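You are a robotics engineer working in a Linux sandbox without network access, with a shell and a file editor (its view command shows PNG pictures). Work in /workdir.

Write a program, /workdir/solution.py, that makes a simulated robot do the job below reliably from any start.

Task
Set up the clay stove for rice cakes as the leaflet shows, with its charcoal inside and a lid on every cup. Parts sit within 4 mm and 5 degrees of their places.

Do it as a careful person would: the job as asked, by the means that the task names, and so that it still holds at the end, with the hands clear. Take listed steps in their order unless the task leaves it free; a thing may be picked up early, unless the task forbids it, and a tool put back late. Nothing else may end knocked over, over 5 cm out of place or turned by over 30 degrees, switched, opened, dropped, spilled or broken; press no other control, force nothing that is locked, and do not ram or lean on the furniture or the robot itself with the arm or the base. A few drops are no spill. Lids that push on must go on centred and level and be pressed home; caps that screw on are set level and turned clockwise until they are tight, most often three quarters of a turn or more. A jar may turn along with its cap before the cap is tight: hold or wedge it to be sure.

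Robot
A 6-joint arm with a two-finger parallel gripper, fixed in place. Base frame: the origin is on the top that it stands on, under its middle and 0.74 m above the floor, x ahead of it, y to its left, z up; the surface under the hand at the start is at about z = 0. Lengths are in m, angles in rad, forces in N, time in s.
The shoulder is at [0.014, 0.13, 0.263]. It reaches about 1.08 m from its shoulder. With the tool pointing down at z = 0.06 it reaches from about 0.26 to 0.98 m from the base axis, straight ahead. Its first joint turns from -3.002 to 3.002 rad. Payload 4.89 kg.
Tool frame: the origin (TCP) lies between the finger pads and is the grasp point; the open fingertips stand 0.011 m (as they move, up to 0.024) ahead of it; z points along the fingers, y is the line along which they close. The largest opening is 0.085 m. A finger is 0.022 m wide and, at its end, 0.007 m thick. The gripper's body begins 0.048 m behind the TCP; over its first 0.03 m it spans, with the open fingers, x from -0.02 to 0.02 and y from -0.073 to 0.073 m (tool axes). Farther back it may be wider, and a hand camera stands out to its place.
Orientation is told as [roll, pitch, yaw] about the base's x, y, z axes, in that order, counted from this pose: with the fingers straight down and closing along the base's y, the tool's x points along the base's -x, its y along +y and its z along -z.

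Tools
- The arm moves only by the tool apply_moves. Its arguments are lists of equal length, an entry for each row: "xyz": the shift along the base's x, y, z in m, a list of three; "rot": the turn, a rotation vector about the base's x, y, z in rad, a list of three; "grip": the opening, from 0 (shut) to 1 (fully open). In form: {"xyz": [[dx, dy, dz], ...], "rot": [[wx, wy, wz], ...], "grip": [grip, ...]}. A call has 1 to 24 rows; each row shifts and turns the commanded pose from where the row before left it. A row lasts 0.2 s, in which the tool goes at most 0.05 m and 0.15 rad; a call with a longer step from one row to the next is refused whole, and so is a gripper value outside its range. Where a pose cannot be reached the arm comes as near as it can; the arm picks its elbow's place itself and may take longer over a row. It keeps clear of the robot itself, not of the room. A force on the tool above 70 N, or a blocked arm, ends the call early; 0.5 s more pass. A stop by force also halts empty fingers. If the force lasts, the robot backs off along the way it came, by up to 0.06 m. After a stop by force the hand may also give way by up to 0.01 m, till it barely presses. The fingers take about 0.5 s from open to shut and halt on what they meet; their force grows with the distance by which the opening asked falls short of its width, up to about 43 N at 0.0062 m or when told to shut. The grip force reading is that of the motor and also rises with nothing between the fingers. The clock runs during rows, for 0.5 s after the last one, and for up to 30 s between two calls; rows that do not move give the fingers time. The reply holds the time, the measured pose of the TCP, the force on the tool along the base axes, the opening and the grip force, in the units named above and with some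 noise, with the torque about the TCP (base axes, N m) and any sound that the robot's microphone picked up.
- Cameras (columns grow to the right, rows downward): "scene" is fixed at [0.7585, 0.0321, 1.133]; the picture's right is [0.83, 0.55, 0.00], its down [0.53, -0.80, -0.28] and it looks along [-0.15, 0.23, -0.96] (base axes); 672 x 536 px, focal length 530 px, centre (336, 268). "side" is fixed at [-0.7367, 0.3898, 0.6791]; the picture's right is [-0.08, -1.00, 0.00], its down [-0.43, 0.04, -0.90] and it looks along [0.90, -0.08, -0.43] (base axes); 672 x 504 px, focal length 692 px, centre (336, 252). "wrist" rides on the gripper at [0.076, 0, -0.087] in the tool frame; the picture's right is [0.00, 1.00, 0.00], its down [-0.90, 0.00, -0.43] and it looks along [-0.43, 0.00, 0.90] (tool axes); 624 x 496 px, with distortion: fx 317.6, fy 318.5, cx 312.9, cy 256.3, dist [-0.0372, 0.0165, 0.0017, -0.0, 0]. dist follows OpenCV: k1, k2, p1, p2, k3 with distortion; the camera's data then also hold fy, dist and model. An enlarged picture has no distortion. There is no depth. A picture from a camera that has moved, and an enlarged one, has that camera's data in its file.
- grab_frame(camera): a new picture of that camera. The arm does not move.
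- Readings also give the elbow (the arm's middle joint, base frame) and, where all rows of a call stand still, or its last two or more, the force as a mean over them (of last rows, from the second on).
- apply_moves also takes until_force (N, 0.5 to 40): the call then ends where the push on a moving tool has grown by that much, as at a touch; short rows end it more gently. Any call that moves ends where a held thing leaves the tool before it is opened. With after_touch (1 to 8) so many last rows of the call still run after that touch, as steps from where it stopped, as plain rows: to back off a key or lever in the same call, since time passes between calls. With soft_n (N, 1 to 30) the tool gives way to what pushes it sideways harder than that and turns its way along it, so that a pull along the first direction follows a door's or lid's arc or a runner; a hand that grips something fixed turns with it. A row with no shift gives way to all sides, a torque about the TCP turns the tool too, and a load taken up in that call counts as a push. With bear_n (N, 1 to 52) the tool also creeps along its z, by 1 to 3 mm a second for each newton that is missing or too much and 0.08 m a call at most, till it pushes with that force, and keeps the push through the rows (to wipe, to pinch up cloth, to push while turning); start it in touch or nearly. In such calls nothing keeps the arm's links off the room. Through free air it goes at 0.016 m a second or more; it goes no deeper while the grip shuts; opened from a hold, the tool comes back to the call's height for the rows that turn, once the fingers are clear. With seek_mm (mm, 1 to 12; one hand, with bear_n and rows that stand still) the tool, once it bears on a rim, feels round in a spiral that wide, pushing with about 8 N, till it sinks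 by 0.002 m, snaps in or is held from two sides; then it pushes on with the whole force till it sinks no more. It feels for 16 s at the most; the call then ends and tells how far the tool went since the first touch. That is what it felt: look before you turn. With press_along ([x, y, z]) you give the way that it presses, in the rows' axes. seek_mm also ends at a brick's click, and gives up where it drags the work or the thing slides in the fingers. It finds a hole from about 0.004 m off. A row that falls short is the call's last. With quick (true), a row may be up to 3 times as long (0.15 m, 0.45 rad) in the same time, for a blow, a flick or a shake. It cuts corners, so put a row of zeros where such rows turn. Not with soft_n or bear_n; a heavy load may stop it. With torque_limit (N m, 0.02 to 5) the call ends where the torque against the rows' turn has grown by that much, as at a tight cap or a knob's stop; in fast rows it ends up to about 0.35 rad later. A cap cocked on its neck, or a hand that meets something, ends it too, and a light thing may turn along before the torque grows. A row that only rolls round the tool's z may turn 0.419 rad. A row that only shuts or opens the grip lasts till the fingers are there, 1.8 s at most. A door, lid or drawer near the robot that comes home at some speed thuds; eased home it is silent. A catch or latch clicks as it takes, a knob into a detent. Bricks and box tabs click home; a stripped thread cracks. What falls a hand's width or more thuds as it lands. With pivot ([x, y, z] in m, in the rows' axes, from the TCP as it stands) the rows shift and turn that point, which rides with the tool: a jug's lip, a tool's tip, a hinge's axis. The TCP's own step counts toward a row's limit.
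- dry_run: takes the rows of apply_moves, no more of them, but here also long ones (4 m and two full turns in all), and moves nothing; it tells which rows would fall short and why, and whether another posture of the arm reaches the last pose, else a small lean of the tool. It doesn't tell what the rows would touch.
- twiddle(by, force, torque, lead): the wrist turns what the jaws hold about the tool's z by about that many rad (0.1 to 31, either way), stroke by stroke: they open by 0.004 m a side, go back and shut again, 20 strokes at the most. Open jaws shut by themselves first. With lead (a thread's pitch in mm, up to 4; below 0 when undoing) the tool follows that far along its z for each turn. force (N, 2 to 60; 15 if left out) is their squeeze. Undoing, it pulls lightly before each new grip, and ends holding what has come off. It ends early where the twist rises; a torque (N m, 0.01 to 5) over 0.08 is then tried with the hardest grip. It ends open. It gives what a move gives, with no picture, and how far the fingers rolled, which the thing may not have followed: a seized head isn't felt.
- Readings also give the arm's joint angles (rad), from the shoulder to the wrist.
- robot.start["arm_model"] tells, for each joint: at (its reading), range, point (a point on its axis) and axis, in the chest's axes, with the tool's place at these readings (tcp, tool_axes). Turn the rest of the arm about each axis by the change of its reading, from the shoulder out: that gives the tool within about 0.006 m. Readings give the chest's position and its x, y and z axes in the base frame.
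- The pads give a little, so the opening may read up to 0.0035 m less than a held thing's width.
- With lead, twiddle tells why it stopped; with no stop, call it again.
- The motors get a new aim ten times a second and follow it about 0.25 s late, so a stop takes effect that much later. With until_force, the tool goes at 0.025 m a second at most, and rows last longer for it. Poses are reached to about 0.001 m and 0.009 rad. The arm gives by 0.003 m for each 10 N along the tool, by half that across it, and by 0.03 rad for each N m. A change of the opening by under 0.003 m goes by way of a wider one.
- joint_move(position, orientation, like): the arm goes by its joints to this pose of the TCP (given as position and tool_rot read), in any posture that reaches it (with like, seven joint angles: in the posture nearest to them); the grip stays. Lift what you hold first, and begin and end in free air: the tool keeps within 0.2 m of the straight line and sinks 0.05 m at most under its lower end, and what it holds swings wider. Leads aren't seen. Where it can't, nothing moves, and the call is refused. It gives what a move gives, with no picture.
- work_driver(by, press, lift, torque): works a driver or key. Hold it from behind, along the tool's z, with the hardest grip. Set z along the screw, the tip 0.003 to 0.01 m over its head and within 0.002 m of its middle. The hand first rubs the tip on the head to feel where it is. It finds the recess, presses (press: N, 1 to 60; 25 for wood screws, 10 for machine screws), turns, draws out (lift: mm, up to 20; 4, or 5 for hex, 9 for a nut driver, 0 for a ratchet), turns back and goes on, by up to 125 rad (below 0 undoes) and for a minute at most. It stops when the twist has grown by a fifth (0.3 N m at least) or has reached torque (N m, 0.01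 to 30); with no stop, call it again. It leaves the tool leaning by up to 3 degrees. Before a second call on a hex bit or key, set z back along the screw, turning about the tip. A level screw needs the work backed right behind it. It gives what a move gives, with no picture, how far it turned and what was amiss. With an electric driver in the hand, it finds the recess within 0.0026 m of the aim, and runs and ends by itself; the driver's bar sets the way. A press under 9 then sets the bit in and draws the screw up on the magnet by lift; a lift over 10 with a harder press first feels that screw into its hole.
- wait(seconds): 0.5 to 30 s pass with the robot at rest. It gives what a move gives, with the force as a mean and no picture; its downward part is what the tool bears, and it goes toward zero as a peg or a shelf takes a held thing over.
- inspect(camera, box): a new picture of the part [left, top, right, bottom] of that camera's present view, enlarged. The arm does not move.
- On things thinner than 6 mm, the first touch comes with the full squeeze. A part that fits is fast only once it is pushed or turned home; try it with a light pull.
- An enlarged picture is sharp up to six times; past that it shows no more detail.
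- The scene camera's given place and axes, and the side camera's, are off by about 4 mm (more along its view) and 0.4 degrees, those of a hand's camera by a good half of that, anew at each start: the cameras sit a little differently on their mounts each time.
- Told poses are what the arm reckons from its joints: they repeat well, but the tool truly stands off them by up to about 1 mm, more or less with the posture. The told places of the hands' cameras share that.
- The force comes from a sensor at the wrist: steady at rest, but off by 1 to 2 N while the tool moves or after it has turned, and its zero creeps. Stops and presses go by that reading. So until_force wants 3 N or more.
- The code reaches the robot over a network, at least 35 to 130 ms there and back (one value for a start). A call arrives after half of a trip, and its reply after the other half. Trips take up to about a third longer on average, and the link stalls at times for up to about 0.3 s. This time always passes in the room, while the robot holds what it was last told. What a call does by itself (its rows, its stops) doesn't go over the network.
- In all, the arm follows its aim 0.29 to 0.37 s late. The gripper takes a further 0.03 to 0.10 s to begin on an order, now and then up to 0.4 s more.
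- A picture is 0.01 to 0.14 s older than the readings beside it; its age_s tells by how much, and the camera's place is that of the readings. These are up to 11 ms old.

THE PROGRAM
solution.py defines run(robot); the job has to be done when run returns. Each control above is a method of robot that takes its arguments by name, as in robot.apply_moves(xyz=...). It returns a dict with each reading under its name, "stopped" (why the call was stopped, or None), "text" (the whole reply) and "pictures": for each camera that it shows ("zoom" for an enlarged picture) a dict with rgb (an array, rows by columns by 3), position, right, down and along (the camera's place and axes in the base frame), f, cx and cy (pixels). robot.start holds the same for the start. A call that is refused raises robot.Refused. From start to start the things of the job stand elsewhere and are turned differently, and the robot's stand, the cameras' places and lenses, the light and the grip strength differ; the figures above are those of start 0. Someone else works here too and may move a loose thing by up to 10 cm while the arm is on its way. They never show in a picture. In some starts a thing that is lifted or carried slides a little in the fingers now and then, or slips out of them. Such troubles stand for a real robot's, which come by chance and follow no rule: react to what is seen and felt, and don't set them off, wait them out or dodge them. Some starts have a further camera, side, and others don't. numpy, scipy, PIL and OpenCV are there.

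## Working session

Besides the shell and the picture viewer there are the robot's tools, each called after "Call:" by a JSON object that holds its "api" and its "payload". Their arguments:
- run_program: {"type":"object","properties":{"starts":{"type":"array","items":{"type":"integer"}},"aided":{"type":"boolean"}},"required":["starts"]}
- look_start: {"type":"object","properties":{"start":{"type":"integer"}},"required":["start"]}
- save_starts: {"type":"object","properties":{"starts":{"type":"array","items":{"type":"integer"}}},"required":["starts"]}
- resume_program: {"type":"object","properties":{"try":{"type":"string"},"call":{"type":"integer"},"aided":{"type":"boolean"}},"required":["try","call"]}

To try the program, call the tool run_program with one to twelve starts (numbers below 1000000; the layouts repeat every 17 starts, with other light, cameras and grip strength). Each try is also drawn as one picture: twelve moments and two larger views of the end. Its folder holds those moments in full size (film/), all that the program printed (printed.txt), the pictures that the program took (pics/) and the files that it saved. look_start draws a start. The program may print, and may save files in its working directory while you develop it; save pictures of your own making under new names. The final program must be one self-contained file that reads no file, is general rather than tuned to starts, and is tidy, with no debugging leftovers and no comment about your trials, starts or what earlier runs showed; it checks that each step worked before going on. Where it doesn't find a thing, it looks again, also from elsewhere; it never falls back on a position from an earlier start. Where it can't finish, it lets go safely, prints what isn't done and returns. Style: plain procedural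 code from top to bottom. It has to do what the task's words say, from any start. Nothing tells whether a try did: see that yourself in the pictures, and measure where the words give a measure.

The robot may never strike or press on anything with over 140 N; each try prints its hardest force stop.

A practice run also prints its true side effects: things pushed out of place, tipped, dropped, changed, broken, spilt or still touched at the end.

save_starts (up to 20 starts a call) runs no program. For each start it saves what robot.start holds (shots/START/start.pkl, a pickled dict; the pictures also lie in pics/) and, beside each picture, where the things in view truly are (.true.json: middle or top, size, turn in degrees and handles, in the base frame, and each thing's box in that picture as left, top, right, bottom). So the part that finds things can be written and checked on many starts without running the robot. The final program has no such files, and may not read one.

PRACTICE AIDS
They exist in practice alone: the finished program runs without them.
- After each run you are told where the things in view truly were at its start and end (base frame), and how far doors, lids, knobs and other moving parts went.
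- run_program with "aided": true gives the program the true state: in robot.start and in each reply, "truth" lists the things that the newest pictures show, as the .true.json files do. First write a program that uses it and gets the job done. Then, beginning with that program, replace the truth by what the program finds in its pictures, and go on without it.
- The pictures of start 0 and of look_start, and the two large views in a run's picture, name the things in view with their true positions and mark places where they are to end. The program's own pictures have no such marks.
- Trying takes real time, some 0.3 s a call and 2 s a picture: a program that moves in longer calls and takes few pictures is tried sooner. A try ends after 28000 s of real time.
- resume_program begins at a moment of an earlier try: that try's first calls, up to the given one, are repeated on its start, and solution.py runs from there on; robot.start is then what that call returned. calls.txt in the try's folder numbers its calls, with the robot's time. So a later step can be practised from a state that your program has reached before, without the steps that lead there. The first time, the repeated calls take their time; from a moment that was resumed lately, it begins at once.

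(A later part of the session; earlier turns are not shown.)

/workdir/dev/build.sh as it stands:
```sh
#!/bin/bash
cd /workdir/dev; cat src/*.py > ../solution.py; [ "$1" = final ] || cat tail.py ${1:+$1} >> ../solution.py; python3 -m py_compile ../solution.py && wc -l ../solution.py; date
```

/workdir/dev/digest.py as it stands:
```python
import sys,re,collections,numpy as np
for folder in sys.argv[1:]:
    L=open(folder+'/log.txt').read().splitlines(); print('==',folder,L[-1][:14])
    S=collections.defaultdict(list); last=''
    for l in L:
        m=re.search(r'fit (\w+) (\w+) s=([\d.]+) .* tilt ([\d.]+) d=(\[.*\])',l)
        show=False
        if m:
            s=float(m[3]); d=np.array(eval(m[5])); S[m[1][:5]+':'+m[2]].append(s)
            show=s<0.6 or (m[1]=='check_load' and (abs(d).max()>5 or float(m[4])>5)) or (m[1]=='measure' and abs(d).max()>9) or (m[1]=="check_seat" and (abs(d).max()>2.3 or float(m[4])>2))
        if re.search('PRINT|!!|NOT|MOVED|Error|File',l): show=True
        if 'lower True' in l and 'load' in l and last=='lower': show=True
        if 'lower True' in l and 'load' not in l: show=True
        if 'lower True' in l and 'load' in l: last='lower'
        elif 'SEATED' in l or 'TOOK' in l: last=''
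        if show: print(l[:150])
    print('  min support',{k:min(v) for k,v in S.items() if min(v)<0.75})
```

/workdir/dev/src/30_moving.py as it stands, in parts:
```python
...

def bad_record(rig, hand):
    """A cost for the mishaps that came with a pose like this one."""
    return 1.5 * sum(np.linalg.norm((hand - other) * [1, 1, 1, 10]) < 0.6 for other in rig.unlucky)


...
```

Call:
{"api": "run_program", "payload": {"starts": [61,62,63,64,65,67,68,69,1074,2091,3115,4139]}}

```text
start 61: the program ran to its end; ended at 592 s after 472 calls; force stops 0; side effects: none; picture: runs/020_start61/film.png
truly, at the start (base frame, m): clay stove middle [0.534, 0.29, 0.07], turned 2.0 degrees; fire grate middle [0.083, 0.243, 0.012], turned -31.0 degrees; charcoal briquette middle [0.311, 0.102, 0.023], turned -33.0 degrees; cup plate middle [0.2, 0.401, 0.006], turned 14.0 degrees; clay cup middle [0.673, 0.093, 0.012], turned 13.0 degrees; clay lid middle [0.708, 0.377, 0.016], turned 1.0 degrees; clay cup middle [0.792, 0.135, 0.012], turned 62.0 degrees; clay lid middle [0.81, 0.375, 0.016], turned 25.0 degrees; clay cup middle [0.901, 0.175, 0.012], turned 89.0 degrees; clay lid middle [0.9, 0.375, 0.016], turned 50.0 degrees; clay cup middle [0.72, 0.287, 0.012], turned 113.0 degrees; clay lid middle [0.721, 0.463, 0.016], turned 77.0 degrees; clay cup middle [0.81, 0.285, 0.012], turned 160.0 degrees; clay lid middle [0.81, 0.465, 0.016], turned 100.0 degrees; clay cup middle [0.948, 0.269, 0.012], turned -137.0 degrees; clay lid middle [0.896, 0.557, 0.016], turned 150.0 degrees
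truly, at the end (base frame, m): clay stove middle [0.579, 0.23, 0.07], turned 1.0 degrees; fire grate middle [0.58, 0.246, 0.062], turned -29.0 degrees; charcoal briquette middle [0.581, 0.245, 0.083], turned -33.0 degrees; cup plate middle [0.579, 0.246, 0.131], turned 1.0 degrees; clay cup middle [0.579, 0.246, 0.134], turned 13.0 degrees; clay lid middle [0.58, 0.247, 0.156], turned 1.0 degrees; clay cup middle [0.648, 0.226, 0.134], turned 62.0 degrees; clay lid middle [0.648, 0.226, 0.156], turned 25.0 degrees; clay cup middle [0.535, 0.303, 0.134], turned 79.0 degrees; clay lid middle [0.535, 0.304, 0.156], turned 50.0 degrees; clay cup middle [0.58, 0.175, 0.134], turned 83.0 degrees; clay lid middle [0.581, 0.175, 0.156], turned 77.0 degrees; clay cup middle [0.62, 0.306, 0.134], turned 159.0 degrees; clay lid middle [0.62, 0.306, 0.156], turned 100.0 degrees; clay cup middle [0.511, 0.222, 0.134], turned -138.0 degrees; clay lid middle [0.512, 0.223, 0.156], turned 150.0 degrees
The stove is set up.

start 62: the program ran to its end; ended at 561 s after 448 calls; force stops 0; side effects: none; picture: runs/020_start62/film.png
truly, at the start (base frame, m): clay stove middle [0.54, 0.32, 0.07], turned -1.0 degrees; fire grate middle [0.122, 0.231, 0.012], turned -17.0 degrees; charcoal briquette middle [0.262, 0.187, 0.023], turned -10.0 degrees; cup plate middle [0.22, 0.385, 0.006], turned -3.0 degrees; clay cup middle [0.662, 0.085, 0.012], turned 29.0 degrees; clay lid middle [0.725, 0.371, 0.016], turned -4.0 degrees; clay cup middle [0.787, 0.181, 0.012], turned 58.0 degrees; clay lid middle [0.81, 0.375, 0.016], turned 25.0 degrees; clay cup middle [0.879, 0.112, 0.012], turned 86.0 degrees; clay lid middle [0.9, 0.375, 0.016], turned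 50.0 degrees; clay cup middle [0.72, 0.285, 0.012], turned 120.0 degrees; clay lid middle [0.715, 0.463, 0.016], turned 66.0 degrees; clay cup middle [0.81, 0.285, 0.012], turned 160.0 degrees; clay lid middle [0.81, 0.465, 0.016], turned 100.0 degrees; clay cup middle [0.944, 0.234, 0.012], turned -173.0 degrees; clay lid middle [0.943, 0.471, 0.016], turned 131.0 degrees
truly, at the end (base frame, m): clay stove middle [0.54, 0.32, 0.07], turned -1.0 degrees; fire grate middle [0.54, 0.336, 0.062], turned -31.0 degrees; charcoal briquette middle [0.54, 0.336, 0.083], turned -9.0 degrees; cup plate middle [0.54, 0.336, 0.131], turned -1.0 degrees; clay cup middle [0.54, 0.336, 0.134], turned 28.0 degrees; clay lid middle [0.54, 0.336, 0.156], turned -4.0 degrees; clay cup middle [0.607, 0.312, 0.134], turned 58.0 degrees; clay lid middle [0.607, 0.312, 0.156], turned 25.0 degrees; clay cup middle [0.499, 0.396, 0.134], turned 66.0 degrees; clay lid middle [0.498, 0.396, 0.156], turned 50.0 degrees; clay cup middle [0.537, 0.264, 0.134], turned 120.0 degrees; clay lid middle [0.538, 0.264, 0.156], turned 66.0 degrees; clay cup middle [0.584, 0.393, 0.134], turned 159.0 degrees; clay lid middle [0.584, 0.394, 0.156], turned 100.0 degrees; clay cup middle [0.47, 0.316, 0.134], turned -173.0 degrees; clay lid middle [0.471, 0.316, 0.156], turned 131.0 degrees
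The stove is set up.

start 63: the program ran to its end; ended at 573 s after 453 calls; force stops 0; side effects: none; picture: runs/020_start63/film.png
truly, at the start (base frame, m): clay stove middle [0.541, 0.279, 0.07], turned 1.0 degrees; fire grate middle [0.108, 0.282, 0.012], turned -17.0 degrees; charcoal briquette middle [0.235, 0.187, 0.023], turned -19.0 degrees; cup plate middle [0.268, 0.368, 0.006], turned -10.0 degrees; clay cup middle [0.71, 0.113, 0.012], turned -6.0 degrees; clay lid middle [0.719, 0.38, 0.016], turned -1.0 degrees; clay cup middle [0.814, 0.196, 0.012], turned 19.0 degrees; clay lid middle [0.81, 0.375, 0.016], turned 25.0 degrees; clay cup middle [0.909, 0.102, 0.012], turned 55.0 degrees; clay lid middle [0.9, 0.375, 0.016], turned 50.0 degrees; clay cup middle [0.711, 0.234, 0.012], turned 99.0 degrees; clay lid middle [0.669, 0.47, 0.016], turned 74.0 degrees; clay cup middle [0.812, 0.283, 0.012], turned 164.0 degrees; clay lid middle [0.793, 0.471, 0.016], turned 79.0 degrees; clay cup middle [0.909, 0.247, 0.012], turned -141.0 degrees; clay lid middle [0.897, 0.473, 0.016], turned 113.0 degrees
truly, at the end (base frame, m): clay stove middle [0.541, 0.279, 0.07], turned 1.0 degrees; fire grate middle [0.541, 0.295, 0.062], turned -29.0 degrees; charcoal briquette middle [0.541, 0.295, 0.083], turned -19.0 degrees; cup plate middle [0.541, 0.294, 0.131], turned 1.0 degrees; clay cup middle [0.542, 0.295, 0.134], turned -6.0 degrees; clay lid middle [0.542, 0.296, 0.156], turned -2.0 degrees; clay cup middle [0.61, 0.272, 0.134], turned 18.0 degrees; clay lid middle [0.61, 0.273, 0.156], turned 24.0 degrees; clay cup middle [0.498, 0.353, 0.134], turned 46.0 degrees; clay lid middle [0.498, 0.354, 0.156], turned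 50.0 degrees; clay cup middle [0.542, 0.222, 0.134], turned 104.0 degrees; clay lid middle [0.542, 0.223, 0.156], turned 74.0 degrees; clay cup middle [0.583, 0.353, 0.134], turned 164.0 degrees; clay lid middle [0.583, 0.354, 0.156], turned 79.0 degrees; clay cup middle [0.473, 0.271, 0.134], turned -141.0 degrees; clay lid middle [0.473, 0.272, 0.156], turned 113.0 degrees
The stove is set up.

start 64: the program ran to its end; ended at 585 s after 438 calls; force stops 0; side effects: none; picture: runs/020_start64/film.png
truly, at the start (base frame, m): clay stove middle [0.533, 0.319, 0.07], turned 0.0 degrees; fire grate middle [0.131, 0.232, 0.012], turned -21.0 degrees; charcoal briquette middle [0.306, 0.155, 0.023], turned 27.0 degrees; cup plate middle [0.276, 0.367, 0.006], turned 0.0 degrees; clay cup middle [0.665, 0.115, 0.012], turned -5.0 degrees; clay lid middle [0.72, 0.375, 0.016], turned 0.0 degrees; clay cup middle [0.787, 0.193, 0.012], turned 49.0 degrees; clay lid middle [0.803, 0.378, 0.016], turned 5.0 degrees; clay cup middle [0.883, 0.167, 0.012], turned 95.0 degrees; clay lid middle [0.9, 0.375, 0.016], turned 50.0 degrees; clay cup middle [0.714, 0.287, 0.012], turned 126.0 degrees; clay lid middle [0.713, 0.462, 0.016], turned 90.0 degrees; clay cup middle [0.81, 0.285, 0.012], turned 160.0 degrees; clay lid middle [0.808, 0.472, 0.016], turned 95.0 degrees; clay cup middle [0.944, 0.247, 0.012], turned -170.0 degrees; clay lid middle [0.898, 0.492, 0.016], turned 128.0 degrees
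truly, at the end (base frame, m): clay stove middle [0.533, 0.319, 0.07], turned 0.0 degrees; fire grate middle [0.533, 0.335, 0.062], turned -30.0 degrees; charcoal briquette middle [0.532, 0.336, 0.083], turned 27.0 degrees; cup plate middle [0.533, 0.335, 0.131], turned 0.0 degrees; clay cup middle [0.532, 0.335, 0.134], turned -5.0 degrees; clay lid middle [0.533, 0.336, 0.156], turned 0.0 degrees; clay cup middle [0.601, 0.312, 0.134], turned 49.0 degrees; clay lid middle [0.601, 0.313, 0.156], turned 5.0 degrees; clay cup middle [0.49, 0.394, 0.134], turned 75.0 degrees; clay lid middle [0.49, 0.394, 0.156], turned 50.0 degrees; clay cup middle [0.532, 0.263, 0.134], turned 126.0 degrees; clay lid middle [0.533, 0.264, 0.156], turned 90.0 degrees; clay cup middle [0.575, 0.393, 0.134], turned 160.0 degrees; clay lid middle [0.575, 0.393, 0.156], turned 95.0 degrees; clay cup middle [0.465, 0.314, 0.134], turned -170.0 degrees; clay lid middle [0.465, 0.314, 0.156], turned 128.0 degrees
The stove is set up.

start 65: the program ran to its end; ended at 555 s after 438 calls; force stops 0; side effects: none; picture: runs/020_start65/film.png
truly, at the start (base frame, m): clay stove middle [0.542, 0.296, 0.07], turned 3.0 degrees; fire grate middle [0.082, 0.26, 0.012], turned -19.0 degrees; charcoal briquette middle [0.219, 0.178, 0.023], turned -8.0 degrees; cup plate middle [0.285, 0.367, 0.006], turned 2.0 degrees; clay cup middle [0.688, 0.101, 0.012], turned 1.0 degrees; clay lid middle [0.72, 0.375, 0.016], turned 0.0 degrees; clay cup middle [0.747, 0.189, 0.012], turned 44.0 degrees; clay lid middle [0.81, 0.375, 0.016], turned 25.0 degrees; clay cup middle [0.835, 0.076, 0.012], turned 59.0 degrees; clay lid middle [0.9, 0.375, 0.016], turned 50.0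 degrees; clay cup middle [0.72, 0.285, 0.012], turned 120.0 degrees; clay lid middle [0.723, 0.464, 0.016], turned 79.0 degrees; clay cup middle [0.81, 0.285, 0.012], turned 160.0 degrees; clay lid middle [0.804, 0.46, 0.016], turned 95.0 degrees; clay cup middle [0.931, 0.197, 0.012], turned -131.0 degrees; clay lid middle [0.899, 0.514, 0.016], turned 104.0 degrees
truly, at the end (base frame, m): clay stove middle [0.542, 0.296, 0.07], turned 3.0 degrees; fire grate middle [0.541, 0.312, 0.062], turned -27.0 degrees; charcoal briquette middle [0.54, 0.312, 0.083], turned -8.0 degrees; cup plate middle [0.542, 0.311, 0.131], turned 3.0 degrees; clay cup middle [0.542, 0.311, 0.134], turned 1.0 degrees; clay lid middle [0.543, 0.312, 0.156], turned 0.0 degrees; clay cup middle [0.546, 0.24, 0.134], turned 64.0 degrees; clay lid middle [0.612, 0.293, 0.156], turned 24.0 degrees; clay cup middle [0.581, 0.373, 0.134], turned 59.0 degrees; clay lid middle [0.497, 0.367, 0.156], turned 51.0 degrees; clay cup middle [0.612, 0.293, 0.134], turned 120.0 degrees; clay lid middle [0.547, 0.24, 0.156], turned 78.0 degrees; clay cup middle [0.497, 0.367, 0.134], turned 140.0 degrees; clay lid middle [0.581, 0.373, 0.156], turned 94.0 degrees; clay cup middle [0.475, 0.285, 0.134], turned -131.0 degrees; clay lid middle [0.475, 0.286, 0.156], turned 104.0 degrees
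The stove is set up.

start 67: the program ran to its end; ended at 641 s after 500 calls; force stops 0; side effects: none; picture: runs/020_start67/film.png
truly, at the start (base frame, m): clay stove middle [0.53, 0.282, 0.07], turned 4.0 degrees; fire grate middle [0.083, 0.23, 0.012], turned -9.0 degrees; charcoal briquette middle [0.326, 0.195, 0.023], turned -25.0 degrees; cup plate middle [0.24, 0.379, 0.006], turned -11.0 degrees; clay cup middle [0.71, 0.187, 0.012], turned 4.0 degrees; clay lid middle [0.704, 0.381, 0.016], turned 3.0 degrees; clay cup middle [0.796, 0.099, 0.012], turned 72.0 degrees; clay lid middle [0.792, 0.376, 0.016], turned 24.0 degrees; clay cup middle [0.914, 0.18, 0.012], turned 72.0 degrees; clay lid middle [0.891, 0.376, 0.016], turned 31.0 degrees; clay cup middle [0.714, 0.271, 0.012], turned 101.0 degrees; clay lid middle [0.718, 0.463, 0.016], turned 81.0 degrees; clay cup middle [0.806, 0.274, 0.012], turned 155.0 degrees; clay lid middle [0.81, 0.465, 0.016], turned 100.0 degrees; clay cup middle [0.925, 0.286, 0.012], turned -165.0 degrees; clay lid middle [0.908, 0.474, 0.016], turned 151.0 degrees
truly, at the end (base frame, m): clay stove middle [0.53, 0.282, 0.07], turned 4.0 degrees; fire grate middle [0.528, 0.297, 0.062], turned 4.0 degrees; charcoal briquette middle [0.528, 0.296, 0.083], turned -26.0 degrees; cup plate middle [0.529, 0.298, 0.131], turned 4.0 degrees; clay cup middle [0.529, 0.298, 0.134], turned 4.0 degrees; clay lid middle [0.529, 0.298, 0.156], turned 3.0 degrees; clay cup middle [0.599, 0.282, 0.134], turned 42.0 degrees; clay lid middle [0.599, 0.281, 0.156], turned 29.0 degrees; clay cup middle [0.482, 0.353, 0.134], turned 62.0 degrees; clay lid middle [0.482, 0.354, 0.156], turned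 31.0 degrees; clay cup middle [0.534, 0.226, 0.134], turned 111.0 degrees; clay lid middle [0.534, 0.226, 0.156], turned 76.0 degrees; clay cup middle [0.566, 0.36, 0.134], turned 155.0 degrees; clay lid middle [0.566, 0.359, 0.156], turned 100.0 degrees; clay cup middle [0.462, 0.271, 0.134], turned -165.0 degrees; clay lid middle [0.463, 0.271, 0.156], turned 151.0 degrees
The stove is set up.

start 68: the program ran to its end; ended at 573 s after 454 calls; force stops 0; side effects: none; picture: runs/020_start68/film.png
truly, at the start (base frame, m): clay stove middle [0.528, 0.338, 0.07], turned 2.0 degrees; fire grate middle [0.149, 0.197, 0.012], turned 8.0 degrees; charcoal briquette middle [0.27, 0.203, 0.023], turned -5.0 degrees; cup plate middle [0.212, 0.415, 0.006], turned 4.0 degrees; clay cup middle [0.641, 0.066, 0.012], turned -3.0 degrees; clay lid middle [0.711, 0.376, 0.016], turned -5.0 degrees; clay cup middle [0.75, 0.114, 0.012], turned 13.0 degrees; clay lid middle [0.81, 0.375, 0.016], turned 25.0 degrees; clay cup middle [0.907, 0.161, 0.012], turned 47.0 degrees; clay lid middle [0.9, 0.375, 0.016], turned 50.0 degrees; clay cup middle [0.712, 0.271, 0.012], turned 111.0 degrees; clay lid middle [0.707, 0.46, 0.016], turned 79.0 degrees; clay cup middle [0.806, 0.205, 0.012], turned 150.0 degrees; clay lid middle [0.807, 0.467, 0.016], turned 98.0 degrees; clay cup middle [0.897, 0.288, 0.012], turned 179.0 degrees; clay lid middle [0.867, 0.56, 0.016], turned 136.0 degrees
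truly, at the end (base frame, m): clay stove middle [0.528, 0.338, 0.07], turned 2.0 degrees; fire grate middle [0.527, 0.353, 0.062], turned 2.0 degrees; charcoal briquette middle [0.527, 0.354, 0.083], turned -5.0 degrees; cup plate middle [0.527, 0.354, 0.131], turned 2.0 degrees; clay cup middle [0.527, 0.354, 0.134], turned -3.0 degrees; clay lid middle [0.528, 0.354, 0.156], turned -5.0 degrees; clay cup middle [0.529, 0.282, 0.134], turned 43.0 degrees; clay lid middle [0.597, 0.334, 0.156], turned 25.0 degrees; clay cup middle [0.483, 0.411, 0.134], turned 37.0 degrees; clay lid middle [0.484, 0.41, 0.156], turned 50.0 degrees; clay cup middle [0.596, 0.334, 0.134], turned 111.0 degrees; clay lid middle [0.529, 0.282, 0.156], turned 79.0 degrees; clay cup middle [0.568, 0.413, 0.134], turned 150.0 degrees; clay lid middle [0.568, 0.414, 0.156], turned 98.0 degrees; clay cup middle [0.459, 0.329, 0.134], turned 180.0 degrees; clay lid middle [0.46, 0.33, 0.156], turned 136.0 degrees
The stove is set up.

start 69: the program ran to its end; ended at 562 s after 446 calls; force stops 0; side effects: none; picture: runs/020_start69/film.png
truly, at the start (base frame, m): clay stove middle [0.525, 0.294, 0.07], turned 1.0 degrees; fire grate middle [0.088, 0.225, 0.012], turned -19.0 degrees; charcoal briquette middle [0.262, 0.19, 0.023], turned -22.0 degrees; cup plate middle [0.22, 0.385, 0.006], turned 14.0 degrees; clay cup middle [0.705, 0.155, 0.012], turned 8.0 degrees; clay lid middle [0.72, 0.373, 0.016], turned -2.0 degrees; clay cup middle [0.803, 0.096, 0.012], turned 47.0 degrees; clay lid middle [0.81, 0.375, 0.016], turned 25.0 degrees; clay cup middle [0.934, 0.144, 0.012], turned 82.0 degrees; clay lid middle [0.9, 0.375, 0.016], turned 50.0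 degrees; clay cup middle [0.699, 0.276, 0.012], turned 114.0 degrees; clay lid middle [0.718, 0.465, 0.016], turned 80.0 degrees; clay cup middle [0.798, 0.283, 0.012], turned 165.0 degrees; clay lid middle [0.805, 0.462, 0.016], turned 99.0 degrees; clay cup middle [0.908, 0.261, 0.012], turned -158.0 degrees; clay lid middle [0.912, 0.544, 0.016], turned 99.0 degrees
truly, at the end (base frame, m): clay stove middle [0.525, 0.294, 0.07], turned 1.0 degrees; fire grate middle [0.526, 0.309, 0.062], turned -29.0 degrees; charcoal briquette middle [0.525, 0.308, 0.083], turned -22.0 degrees; cup plate middle [0.525, 0.309, 0.131], turned 1.0 degrees; clay cup middle [0.525, 0.31, 0.134], turned 8.0 degrees; clay lid middle [0.525, 0.31, 0.156], turned -2.0 degrees; clay cup middle [0.594, 0.289, 0.134], turned 47.0 degrees; clay lid middle [0.594, 0.288, 0.156], turned 25.0 degrees; clay cup middle [0.482, 0.367, 0.134], turned 73.0 degrees; clay lid middle [0.482, 0.367, 0.156], turned 50.0 degrees; clay cup middle [0.526, 0.238, 0.134], turned 115.0 degrees; clay lid middle [0.526, 0.238, 0.156], turned 79.0 degrees; clay cup middle [0.566, 0.369, 0.134], turned 165.0 degrees; clay lid middle [0.567, 0.369, 0.156], turned 99.0 degrees; clay cup middle [0.457, 0.286, 0.134], turned -158.0 degrees; clay lid middle [0.458, 0.286, 0.156], turned 98.0 degrees
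The stove is set up.

start 1074: the program ran to its end; ended at 625 s after 476 calls; force stops 0; side effects: none; picture: runs/020_start1074/film.png
truly, at the start (base frame, m): clay stove middle [0.524, 0.349, 0.07], turned 0.0 degrees; fire grate middle [0.126, 0.225, 0.012], turned -33.0 degrees; charcoal briquette middle [0.329, 0.158, 0.023], turned -36.0 degrees; cup plate middle [0.235, 0.38, 0.006], turned 11.0 degrees; clay cup middle [0.709, 0.173, 0.012], turned -8.0 degrees; clay lid middle [0.708, 0.377, 0.016], turned -3.0 degrees; clay cup middle [0.805, 0.18, 0.012], turned 50.0 degrees; clay lid middle [0.81, 0.375, 0.016], turned 25.0 degrees; clay cup middle [0.951, 0.193, 0.012], turned 60.0 degrees; clay lid middle [0.9, 0.375, 0.016], turned 50.0 degrees; clay cup middle [0.697, 0.268, 0.012], turned 117.0 degrees; clay lid middle [0.699, 0.468, 0.016], turned 75.0 degrees; clay cup middle [0.802, 0.282, 0.012], turned 161.0 degrees; clay lid middle [0.81, 0.49, 0.016], turned 95.0 degrees; clay cup middle [0.923, 0.285, 0.012], turned -171.0 degrees; clay lid middle [0.921, 0.491, 0.016], turned 146.0 degrees
truly, at the end (base frame, m): clay stove middle [0.524, 0.349, 0.07], turned 0.0 degrees; fire grate middle [0.525, 0.364, 0.062], turned -30.0 degrees; charcoal briquette middle [0.525, 0.364, 0.083], turned -35.0 degrees; cup plate middle [0.525, 0.364, 0.131], turned 0.0 degrees; clay cup middle [0.525, 0.363, 0.134], turned -7.0 degrees; clay lid middle [0.525, 0.363, 0.156], turned -3.0 degrees; clay cup middle [0.594, 0.343, 0.134], turned 51.0 degrees; clay lid middle [0.594, 0.343, 0.156], turned 21.0 degrees; clay cup middle [0.482, 0.422, 0.134], turned 50.0 degrees; clay lid middle [0.483, 0.421, 0.156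], turned 50.0 degrees; clay cup middle [0.525, 0.292, 0.134], turned 138.0 degrees; clay lid middle [0.526, 0.292, 0.156], turned 75.0 degrees; clay cup middle [0.567, 0.423, 0.134], turned 161.0 degrees; clay lid middle [0.567, 0.423, 0.156], turned 95.0 degrees; clay cup middle [0.457, 0.342, 0.134], turned -171.0 degrees; clay lid middle [0.458, 0.342, 0.156], turned 148.0 degrees
The stove is set up.

start 2091: the program ran to its end; ended at 536 s after 442 calls; force stops 0; side effects: none; picture: runs/020_start2091/film.png
truly, at the start (base frame, m): clay stove middle [0.528, 0.338, 0.07], turned 2.0 degrees; fire grate middle [0.149, 0.197, 0.012], turned 8.0 degrees; charcoal briquette middle [0.27, 0.203, 0.023], turned -5.0 degrees; cup plate middle [0.212, 0.415, 0.006], turned 4.0 degrees; clay cup middle [0.641, 0.066, 0.012], turned -3.0 degrees; clay lid middle [0.711, 0.376, 0.016], turned -5.0 degrees; clay cup middle [0.75, 0.114, 0.012], turned 13.0 degrees; clay lid middle [0.81, 0.375, 0.016], turned 25.0 degrees; clay cup middle [0.907, 0.161, 0.012], turned 47.0 degrees; clay lid middle [0.9, 0.375, 0.016], turned 50.0 degrees; clay cup middle [0.712, 0.271, 0.012], turned 111.0 degrees; clay lid middle [0.707, 0.46, 0.016], turned 79.0 degrees; clay cup middle [0.806, 0.205, 0.012], turned 150.0 degrees; clay lid middle [0.807, 0.467, 0.016], turned 98.0 degrees; clay cup middle [0.897, 0.288, 0.012], turned 179.0 degrees; clay lid middle [0.867, 0.56, 0.016], turned 136.0 degrees
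truly, at the end (base frame, m): clay stove middle [0.528, 0.338, 0.07], turned 2.0 degrees; fire grate middle [0.527, 0.354, 0.062], turned 2.0 degrees; charcoal briquette middle [0.527, 0.354, 0.083], turned -5.0 degrees; cup plate middle [0.527, 0.354, 0.131], turned 2.0 degrees; clay cup middle [0.527, 0.353, 0.134], turned -4.0 degrees; clay lid middle [0.528, 0.353, 0.156], turned -5.0 degrees; clay cup middle [0.531, 0.281, 0.134], turned 43.0 degrees; clay lid middle [0.597, 0.335, 0.156], turned 25.0 degrees; clay cup middle [0.483, 0.41, 0.134], turned 37.0 degrees; clay lid middle [0.482, 0.41, 0.156], turned 50.0 degrees; clay cup middle [0.596, 0.334, 0.134], turned 111.0 degrees; clay lid middle [0.531, 0.282, 0.156], turned 79.0 degrees; clay cup middle [0.567, 0.413, 0.134], turned 150.0 degrees; clay lid middle [0.567, 0.413, 0.156], turned 98.0 degrees; clay cup middle [0.46, 0.328, 0.134], turned 180.0 degrees; clay lid middle [0.46, 0.329, 0.156], turned 137.0 degrees
The stove is set up.

start 3115: the program ran to its end; ended at 679 s after 517 calls; force stops 0; side effects: none; picture: runs/020_start3115/film.png
truly, at the start (base frame, m): clay stove middle [0.531, 0.333, 0.07], turned -2.0 degrees; fire grate middle [0.101, 0.215, 0.012], turned -11.0 degrees; charcoal briquette middle [0.34, 0.138, 0.023], turned -8.0 degrees; cup plate middle [0.252, 0.363, 0.006], turned 4.0 degrees; clay cup middle [0.629, 0.084, 0.012], turned 21.0 degrees; clay lid middle [0.72, 0.375, 0.016], turned 0.0 degrees; clay cup middle [0.73, 0.123, 0.012], turned 17.0 degrees; clay lid middle [0.81, 0.375, 0.016], turned 25.0 degrees; clay cup middle [0.873, 0.173, 0.012], turned 96.0 degrees; clay lid middle [0.9, 0.375, 0.016], turned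 50.0 degrees; clay cup middle [0.715, 0.225, 0.012], turned 110.0 degrees; clay lid middle [0.715, 0.469, 0.016], turned 75.0 degrees; clay cup middle [0.809, 0.279, 0.012], turned 155.0 degrees; clay lid middle [0.81, 0.465, 0.016], turned 100.0 degrees; clay cup middle [0.928, 0.288, 0.012], turned 171.0 degrees; clay lid middle [0.837, 0.575, 0.016], turned 122.0 degrees
truly, at the end (base frame, m): clay stove middle [0.531, 0.333, 0.07], turned -2.0 degrees; fire grate middle [0.532, 0.348, 0.062], turned -3.0 degrees; charcoal briquette middle [0.532, 0.348, 0.083], turned -9.0 degrees; cup plate middle [0.532, 0.349, 0.131], turned -2.0 degrees; clay cup middle [0.533, 0.349, 0.134], turned 22.0 degrees; clay lid middle [0.533, 0.35, 0.156], turned 0.0 degrees; clay cup middle [0.529, 0.277, 0.134], turned 51.0 degrees; clay lid middle [0.599, 0.324, 0.156], turned 42.0 degrees; clay cup middle [0.493, 0.409, 0.134], turned 76.0 degrees; clay lid middle [0.493, 0.409, 0.156], turned 50.0 degrees; clay cup middle [0.6, 0.324, 0.134], turned 76.0 degrees; clay lid middle [0.529, 0.277, 0.156], turned 71.0 degrees; clay cup middle [0.577, 0.406, 0.134], turned 155.0 degrees; clay lid middle [0.577, 0.406, 0.156], turned 100.0 degrees; clay cup middle [0.463, 0.33, 0.134], turned 171.0 degrees; clay lid middle [0.463, 0.33, 0.156], turned 122.0 degrees
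The stove is set up.

start 4139: the program ran to its end; ended at 687 s after 513 calls; force stops 0; side effects: none; picture: runs/020_start4139/film.png
truly, at the start (base frame, m): clay stove middle [0.52, 0.334, 0.07], turned 2.0 degrees; fire grate middle [0.099, 0.274, 0.012], turned -36.0 degrees; charcoal briquette middle [0.355, 0.201, 0.023], turned -11.0 degrees; cup plate middle [0.265, 0.361, 0.006], turned 2.0 degrees; clay cup middle [0.659, 0.143, 0.012], turned -2.0 degrees; clay lid middle [0.717, 0.374, 0.016], turned 2.0 degrees; clay cup middle [0.743, 0.093, 0.012], turned 26.0 degrees; clay lid middle [0.81, 0.375, 0.016], turned 25.0 degrees; clay cup middle [0.926, 0.169, 0.012], turned 72.0 degrees; clay lid middle [0.9, 0.375, 0.016], turned 50.0 degrees; clay cup middle [0.712, 0.27, 0.012], turned 126.0 degrees; clay lid middle [0.723, 0.467, 0.016], turned 71.0 degrees; clay cup middle [0.808, 0.225, 0.012], turned -180.0 degrees; clay lid middle [0.81, 0.465, 0.016], turned 100.0 degrees; clay cup middle [0.926, 0.273, 0.012], turned -143.0 degrees; clay lid middle [0.901, 0.554, 0.016], turned 140.0 degrees
truly, at the end (base frame, m): clay stove middle [0.52, 0.334, 0.07], turned 2.0 degrees; fire grate middle [0.519, 0.35, 0.062], turned -28.0 degrees; charcoal briquette middle [0.519, 0.35, 0.083], turned -10.0 degrees; cup plate middle [0.52, 0.35, 0.131], turned 2.0 degrees; clay cup middle [0.52, 0.349, 0.134], turned -3.0 degrees; clay lid middle [0.52, 0.35, 0.156], turned 2.0 degrees; clay cup middle [0.523, 0.278, 0.134], turned 56.0 degrees; clay lid middle [0.59, 0.332, 0.156], turned 45.0 degrees; clay cup middle [0.475, 0.406, 0.134], turned 62.0 degrees; clay lid middle [0.476, 0.407, 0.156], turned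 51.0 degrees; clay cup middle [0.589, 0.331, 0.134], turned 97.0 degrees; clay lid middle [0.523, 0.278, 0.156], turned 72.0 degrees; clay cup middle [0.559, 0.41, 0.134], turned -176.0 degrees; clay lid middle [0.56, 0.41, 0.156], turned 97.0 degrees; clay cup middle [0.453, 0.324, 0.134], turned -144.0 degrees; clay lid middle [0.453, 0.324, 0.156], turned 140.0 degrees
The stove is set up.
```

```bash
cd /workdir; python3 dev/digest.py runs/020* | grep -v "set up\|support {}" | cut -c1-150; grep "PARKED\|FALLEN\|ANY" runs/020*/log.txt | cut -c1-130; grep -c PULLS runs/020*/log.txt
```

```text
== runs/020_start1074 [476 624.8] cp
[96 130.8]   fit measure CHARCOAL s=0.07 [335.6, 178.8, 0.1] yaw 0.0 tilt 0.0 d=[8.6, 20.8, 0.1]
  min support {'measu:CHARCOAL': 0.07}
== runs/020_start2091 [442 536.0] cp
== runs/020_start3115 [517 679.4] cp
[125 166.6]   fit measure DOOR_IN_HOLDER s=0.86 [459.0, 87.8, 8.1] yaw 19.7 tilt 0.0 d=[-12.0, 1.8, 0.1]
[161 226.7]   fit check_load PLATE s=0.91 [532.0, 347.6, 149.6] yaw -2.4 tilt 5.2 d=[0.2, -0.4, -8.0]
[219 298.1] !! apply_moves [0.714, 0.2249, 0.1619] [0.1, -0.4, 0.1] ['stopped in row 8: the held thing left the tool; the commanded pose is now the me
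[219 300.4] PRINT Trouble with cup 3: stopped in row 8: the held thing left the tool; the commanded pose is now the measured one.
[305 428.1]   fit check_load CUP s=0.88 [575.6, 405.5, 148.2] yaw 0.0 tilt 0.1 d=[-0.2, 0.4, -5.4]
[315 439.3]   fit measure CUP s=1.00 [873.2, 173.4, -1.1] yaw 0.0 tilt 0.0 d=[9.2, 3.4, -1.1]
== runs/020_start4139 [513 687.0] cp
[207 284.6] !! apply_moves [0.7123, 0.2702, 0.1853] [-0.3, 0.0, -0.2] ['stopped in row 9: the held thing left the tool; the commanded pose is now the 
[207 287.2] PRINT Trouble with cup 3: stopped in row 9: the held thing left the tool; the commanded pose is now the measured one.
== runs/020_start61 [472 592.3] cp
[67 95.0]   fit measure_mouth STOVE_MOUTH s=0.05 [539.5, 306.1, 0.0] yaw -1.2 tilt 0.0 d=[5.8, 0.7, 0.0]
  min support {'measu:STOVE_MOUTH': 0.05}
== runs/020_start62 [448 560.5] cp
== runs/020_start63 [453 572.7] cp
[259 343.6]   fit check_load CUP s=0.88 [498.1, 352.0, 148.4] yaw -10.3 tilt 0.5 d=[-0.6, 0.3, -5.3]
== runs/020_start64 [438 584.7] cp
== runs/020_start65 [438 554.6] cp
== runs/020_start67 [500 640.8] cp
[155 220.7]   fit check_load PLATE s=0.92 [528.6, 297.7, 150.1] yaw 75.9 tilt 3.5 d=[0.1, -0.2, -6.8]
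[212 287.1] !! apply_moves [0.7606, 0.1447, 0.1741] [0.3, 0.4, 0.5] ['stopped in row 11: the held thing left the tool; the commanded pose is now the m
[212 290.0] PRINT Trouble with cup 3: stopped in row 11: the held thing left the tool; the commanded pose is now the measured one.
  min support {'measu:DOOR_IN_HOLDER': 0.74}
== runs/020_start68 [454 573.1] cp
== runs/020_start69 [446 561.8] cp
runs/020_start1074/log.txt:[115 161.4]   ANY [369.0, 242.0, 0.0] 0.03 [0.9, 0.9, 0.91, 0.91, 0.9, 0.91, 0.91, 0.9, 0.91, 0.91, 0.9
runs/020_start3115/log.txt:[243 339.5]   ANY [714.0, 218.0, 0.0] 0.03 [0.95, 0.95, 0.95, 0.93, 0.94, 0.93, 0.94, 0.93, 0.93, 0.7, 
runs/020_start4139/log.txt:[231 326.3]   ANY [720.0, 254.0, 0.0] 0.03 [0.98, 0.98, 0.98, 0.97, 0.98, 0.97, 0.97, 0.98, 0.98, 0.8, 
runs/020_start67/log.txt:[232 314.1]   ANY [792.0, 104.0, 0.0] 0.03 [1.0, 0.99, 1.0, 1.0, 1.0, 0.99, 0.99, 1.0, 0.99, 0.82, 0.82, 
runs/020_start1074/log.txt:0
runs/020_start2091/log.txt:0
runs/020_start3115/log.txt:3
runs/020_start4139/log.txt:0
runs/020_start61/log.txt:0
runs/020_start62/log.txt:0
runs/020_start63/log.txt:0
runs/020_start64/log.txt:0
runs/020_start65/log.txt:0
runs/020_start67/log.txt:0
runs/020_start68/log.txt:0
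runs/020_start69/log.txt:0
```

```bash
cd /workdir/dev; sed -i 's/bad_record/past_mishaps/g' src/30_moving.py; awk 'length>120{print FILENAME": "FNR": "length}' src/*.py; ./build.sh final; cp ../solution.py final_v5.py; grep -n "#" ../solution.py | cut -c1-140; grep -n "open(\|pickle\|truth\|print(" ../solution.py
```

```text
1636 ../solution.py
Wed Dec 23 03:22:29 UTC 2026
27:# ---------------------------------------------------------------- poses
95:# ---------------------------------------------------------------- shapes of the parts
96:# A shape is a table of edge points, written in mm. A row holds the point, the edge's direction, the normals
97:# of its two faces, its rounding, and when it shows: a bit each for none, one, the other or both faces in sight.
200:# Per kind, in mm: its outer radius and height; the width that the fingers hold, how wide they open for it,
201:# and between which heights they hold; how deep it sinks into its place, and how far the hand may lean there
202:# (degrees); how many ways round it fits (0: any), and whether it is the same upside down.
218:# Other holds, for a part that has fallen over or is hemmed in, in mm and degrees: the width held, its height
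219:# and its distance from the part's axis, the yaws and the slope of the closing line, and the most lean.
258:# ---------------------------------------------------------------- pictures
313:# ---------------------------------------------------------------- measuring by edges
488:# ---------------------------------------------------------------- finding by colour
549:# How each kind looks from above, in mm: rings of its colour at a height, and the ring of table around it.
563:# ---------------------------------------------------------------- the robot and its wrist camera
617:# ---------------------------------------------------------------- keeping clear
753:# ---------------------------------------------------------------- moving
943:# ---------------------------------------------------------------- finding the things
1288:# ---------------------------------------------------------------- taking
1410:# ---------------------------------------------------------------- putting
1489:# ---------------------------------------------------------------- the job
1604:            print(f"Trouble with {place.name}: {trouble}.")
1630:        print(f"Stopping: {trouble}.")
1634:        print(f"The hand could not be drawn back: {trouble}.")
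1636:    print("Not in place: " + ", ".join(missing) + "." if missing else "The stove is set up.")
```

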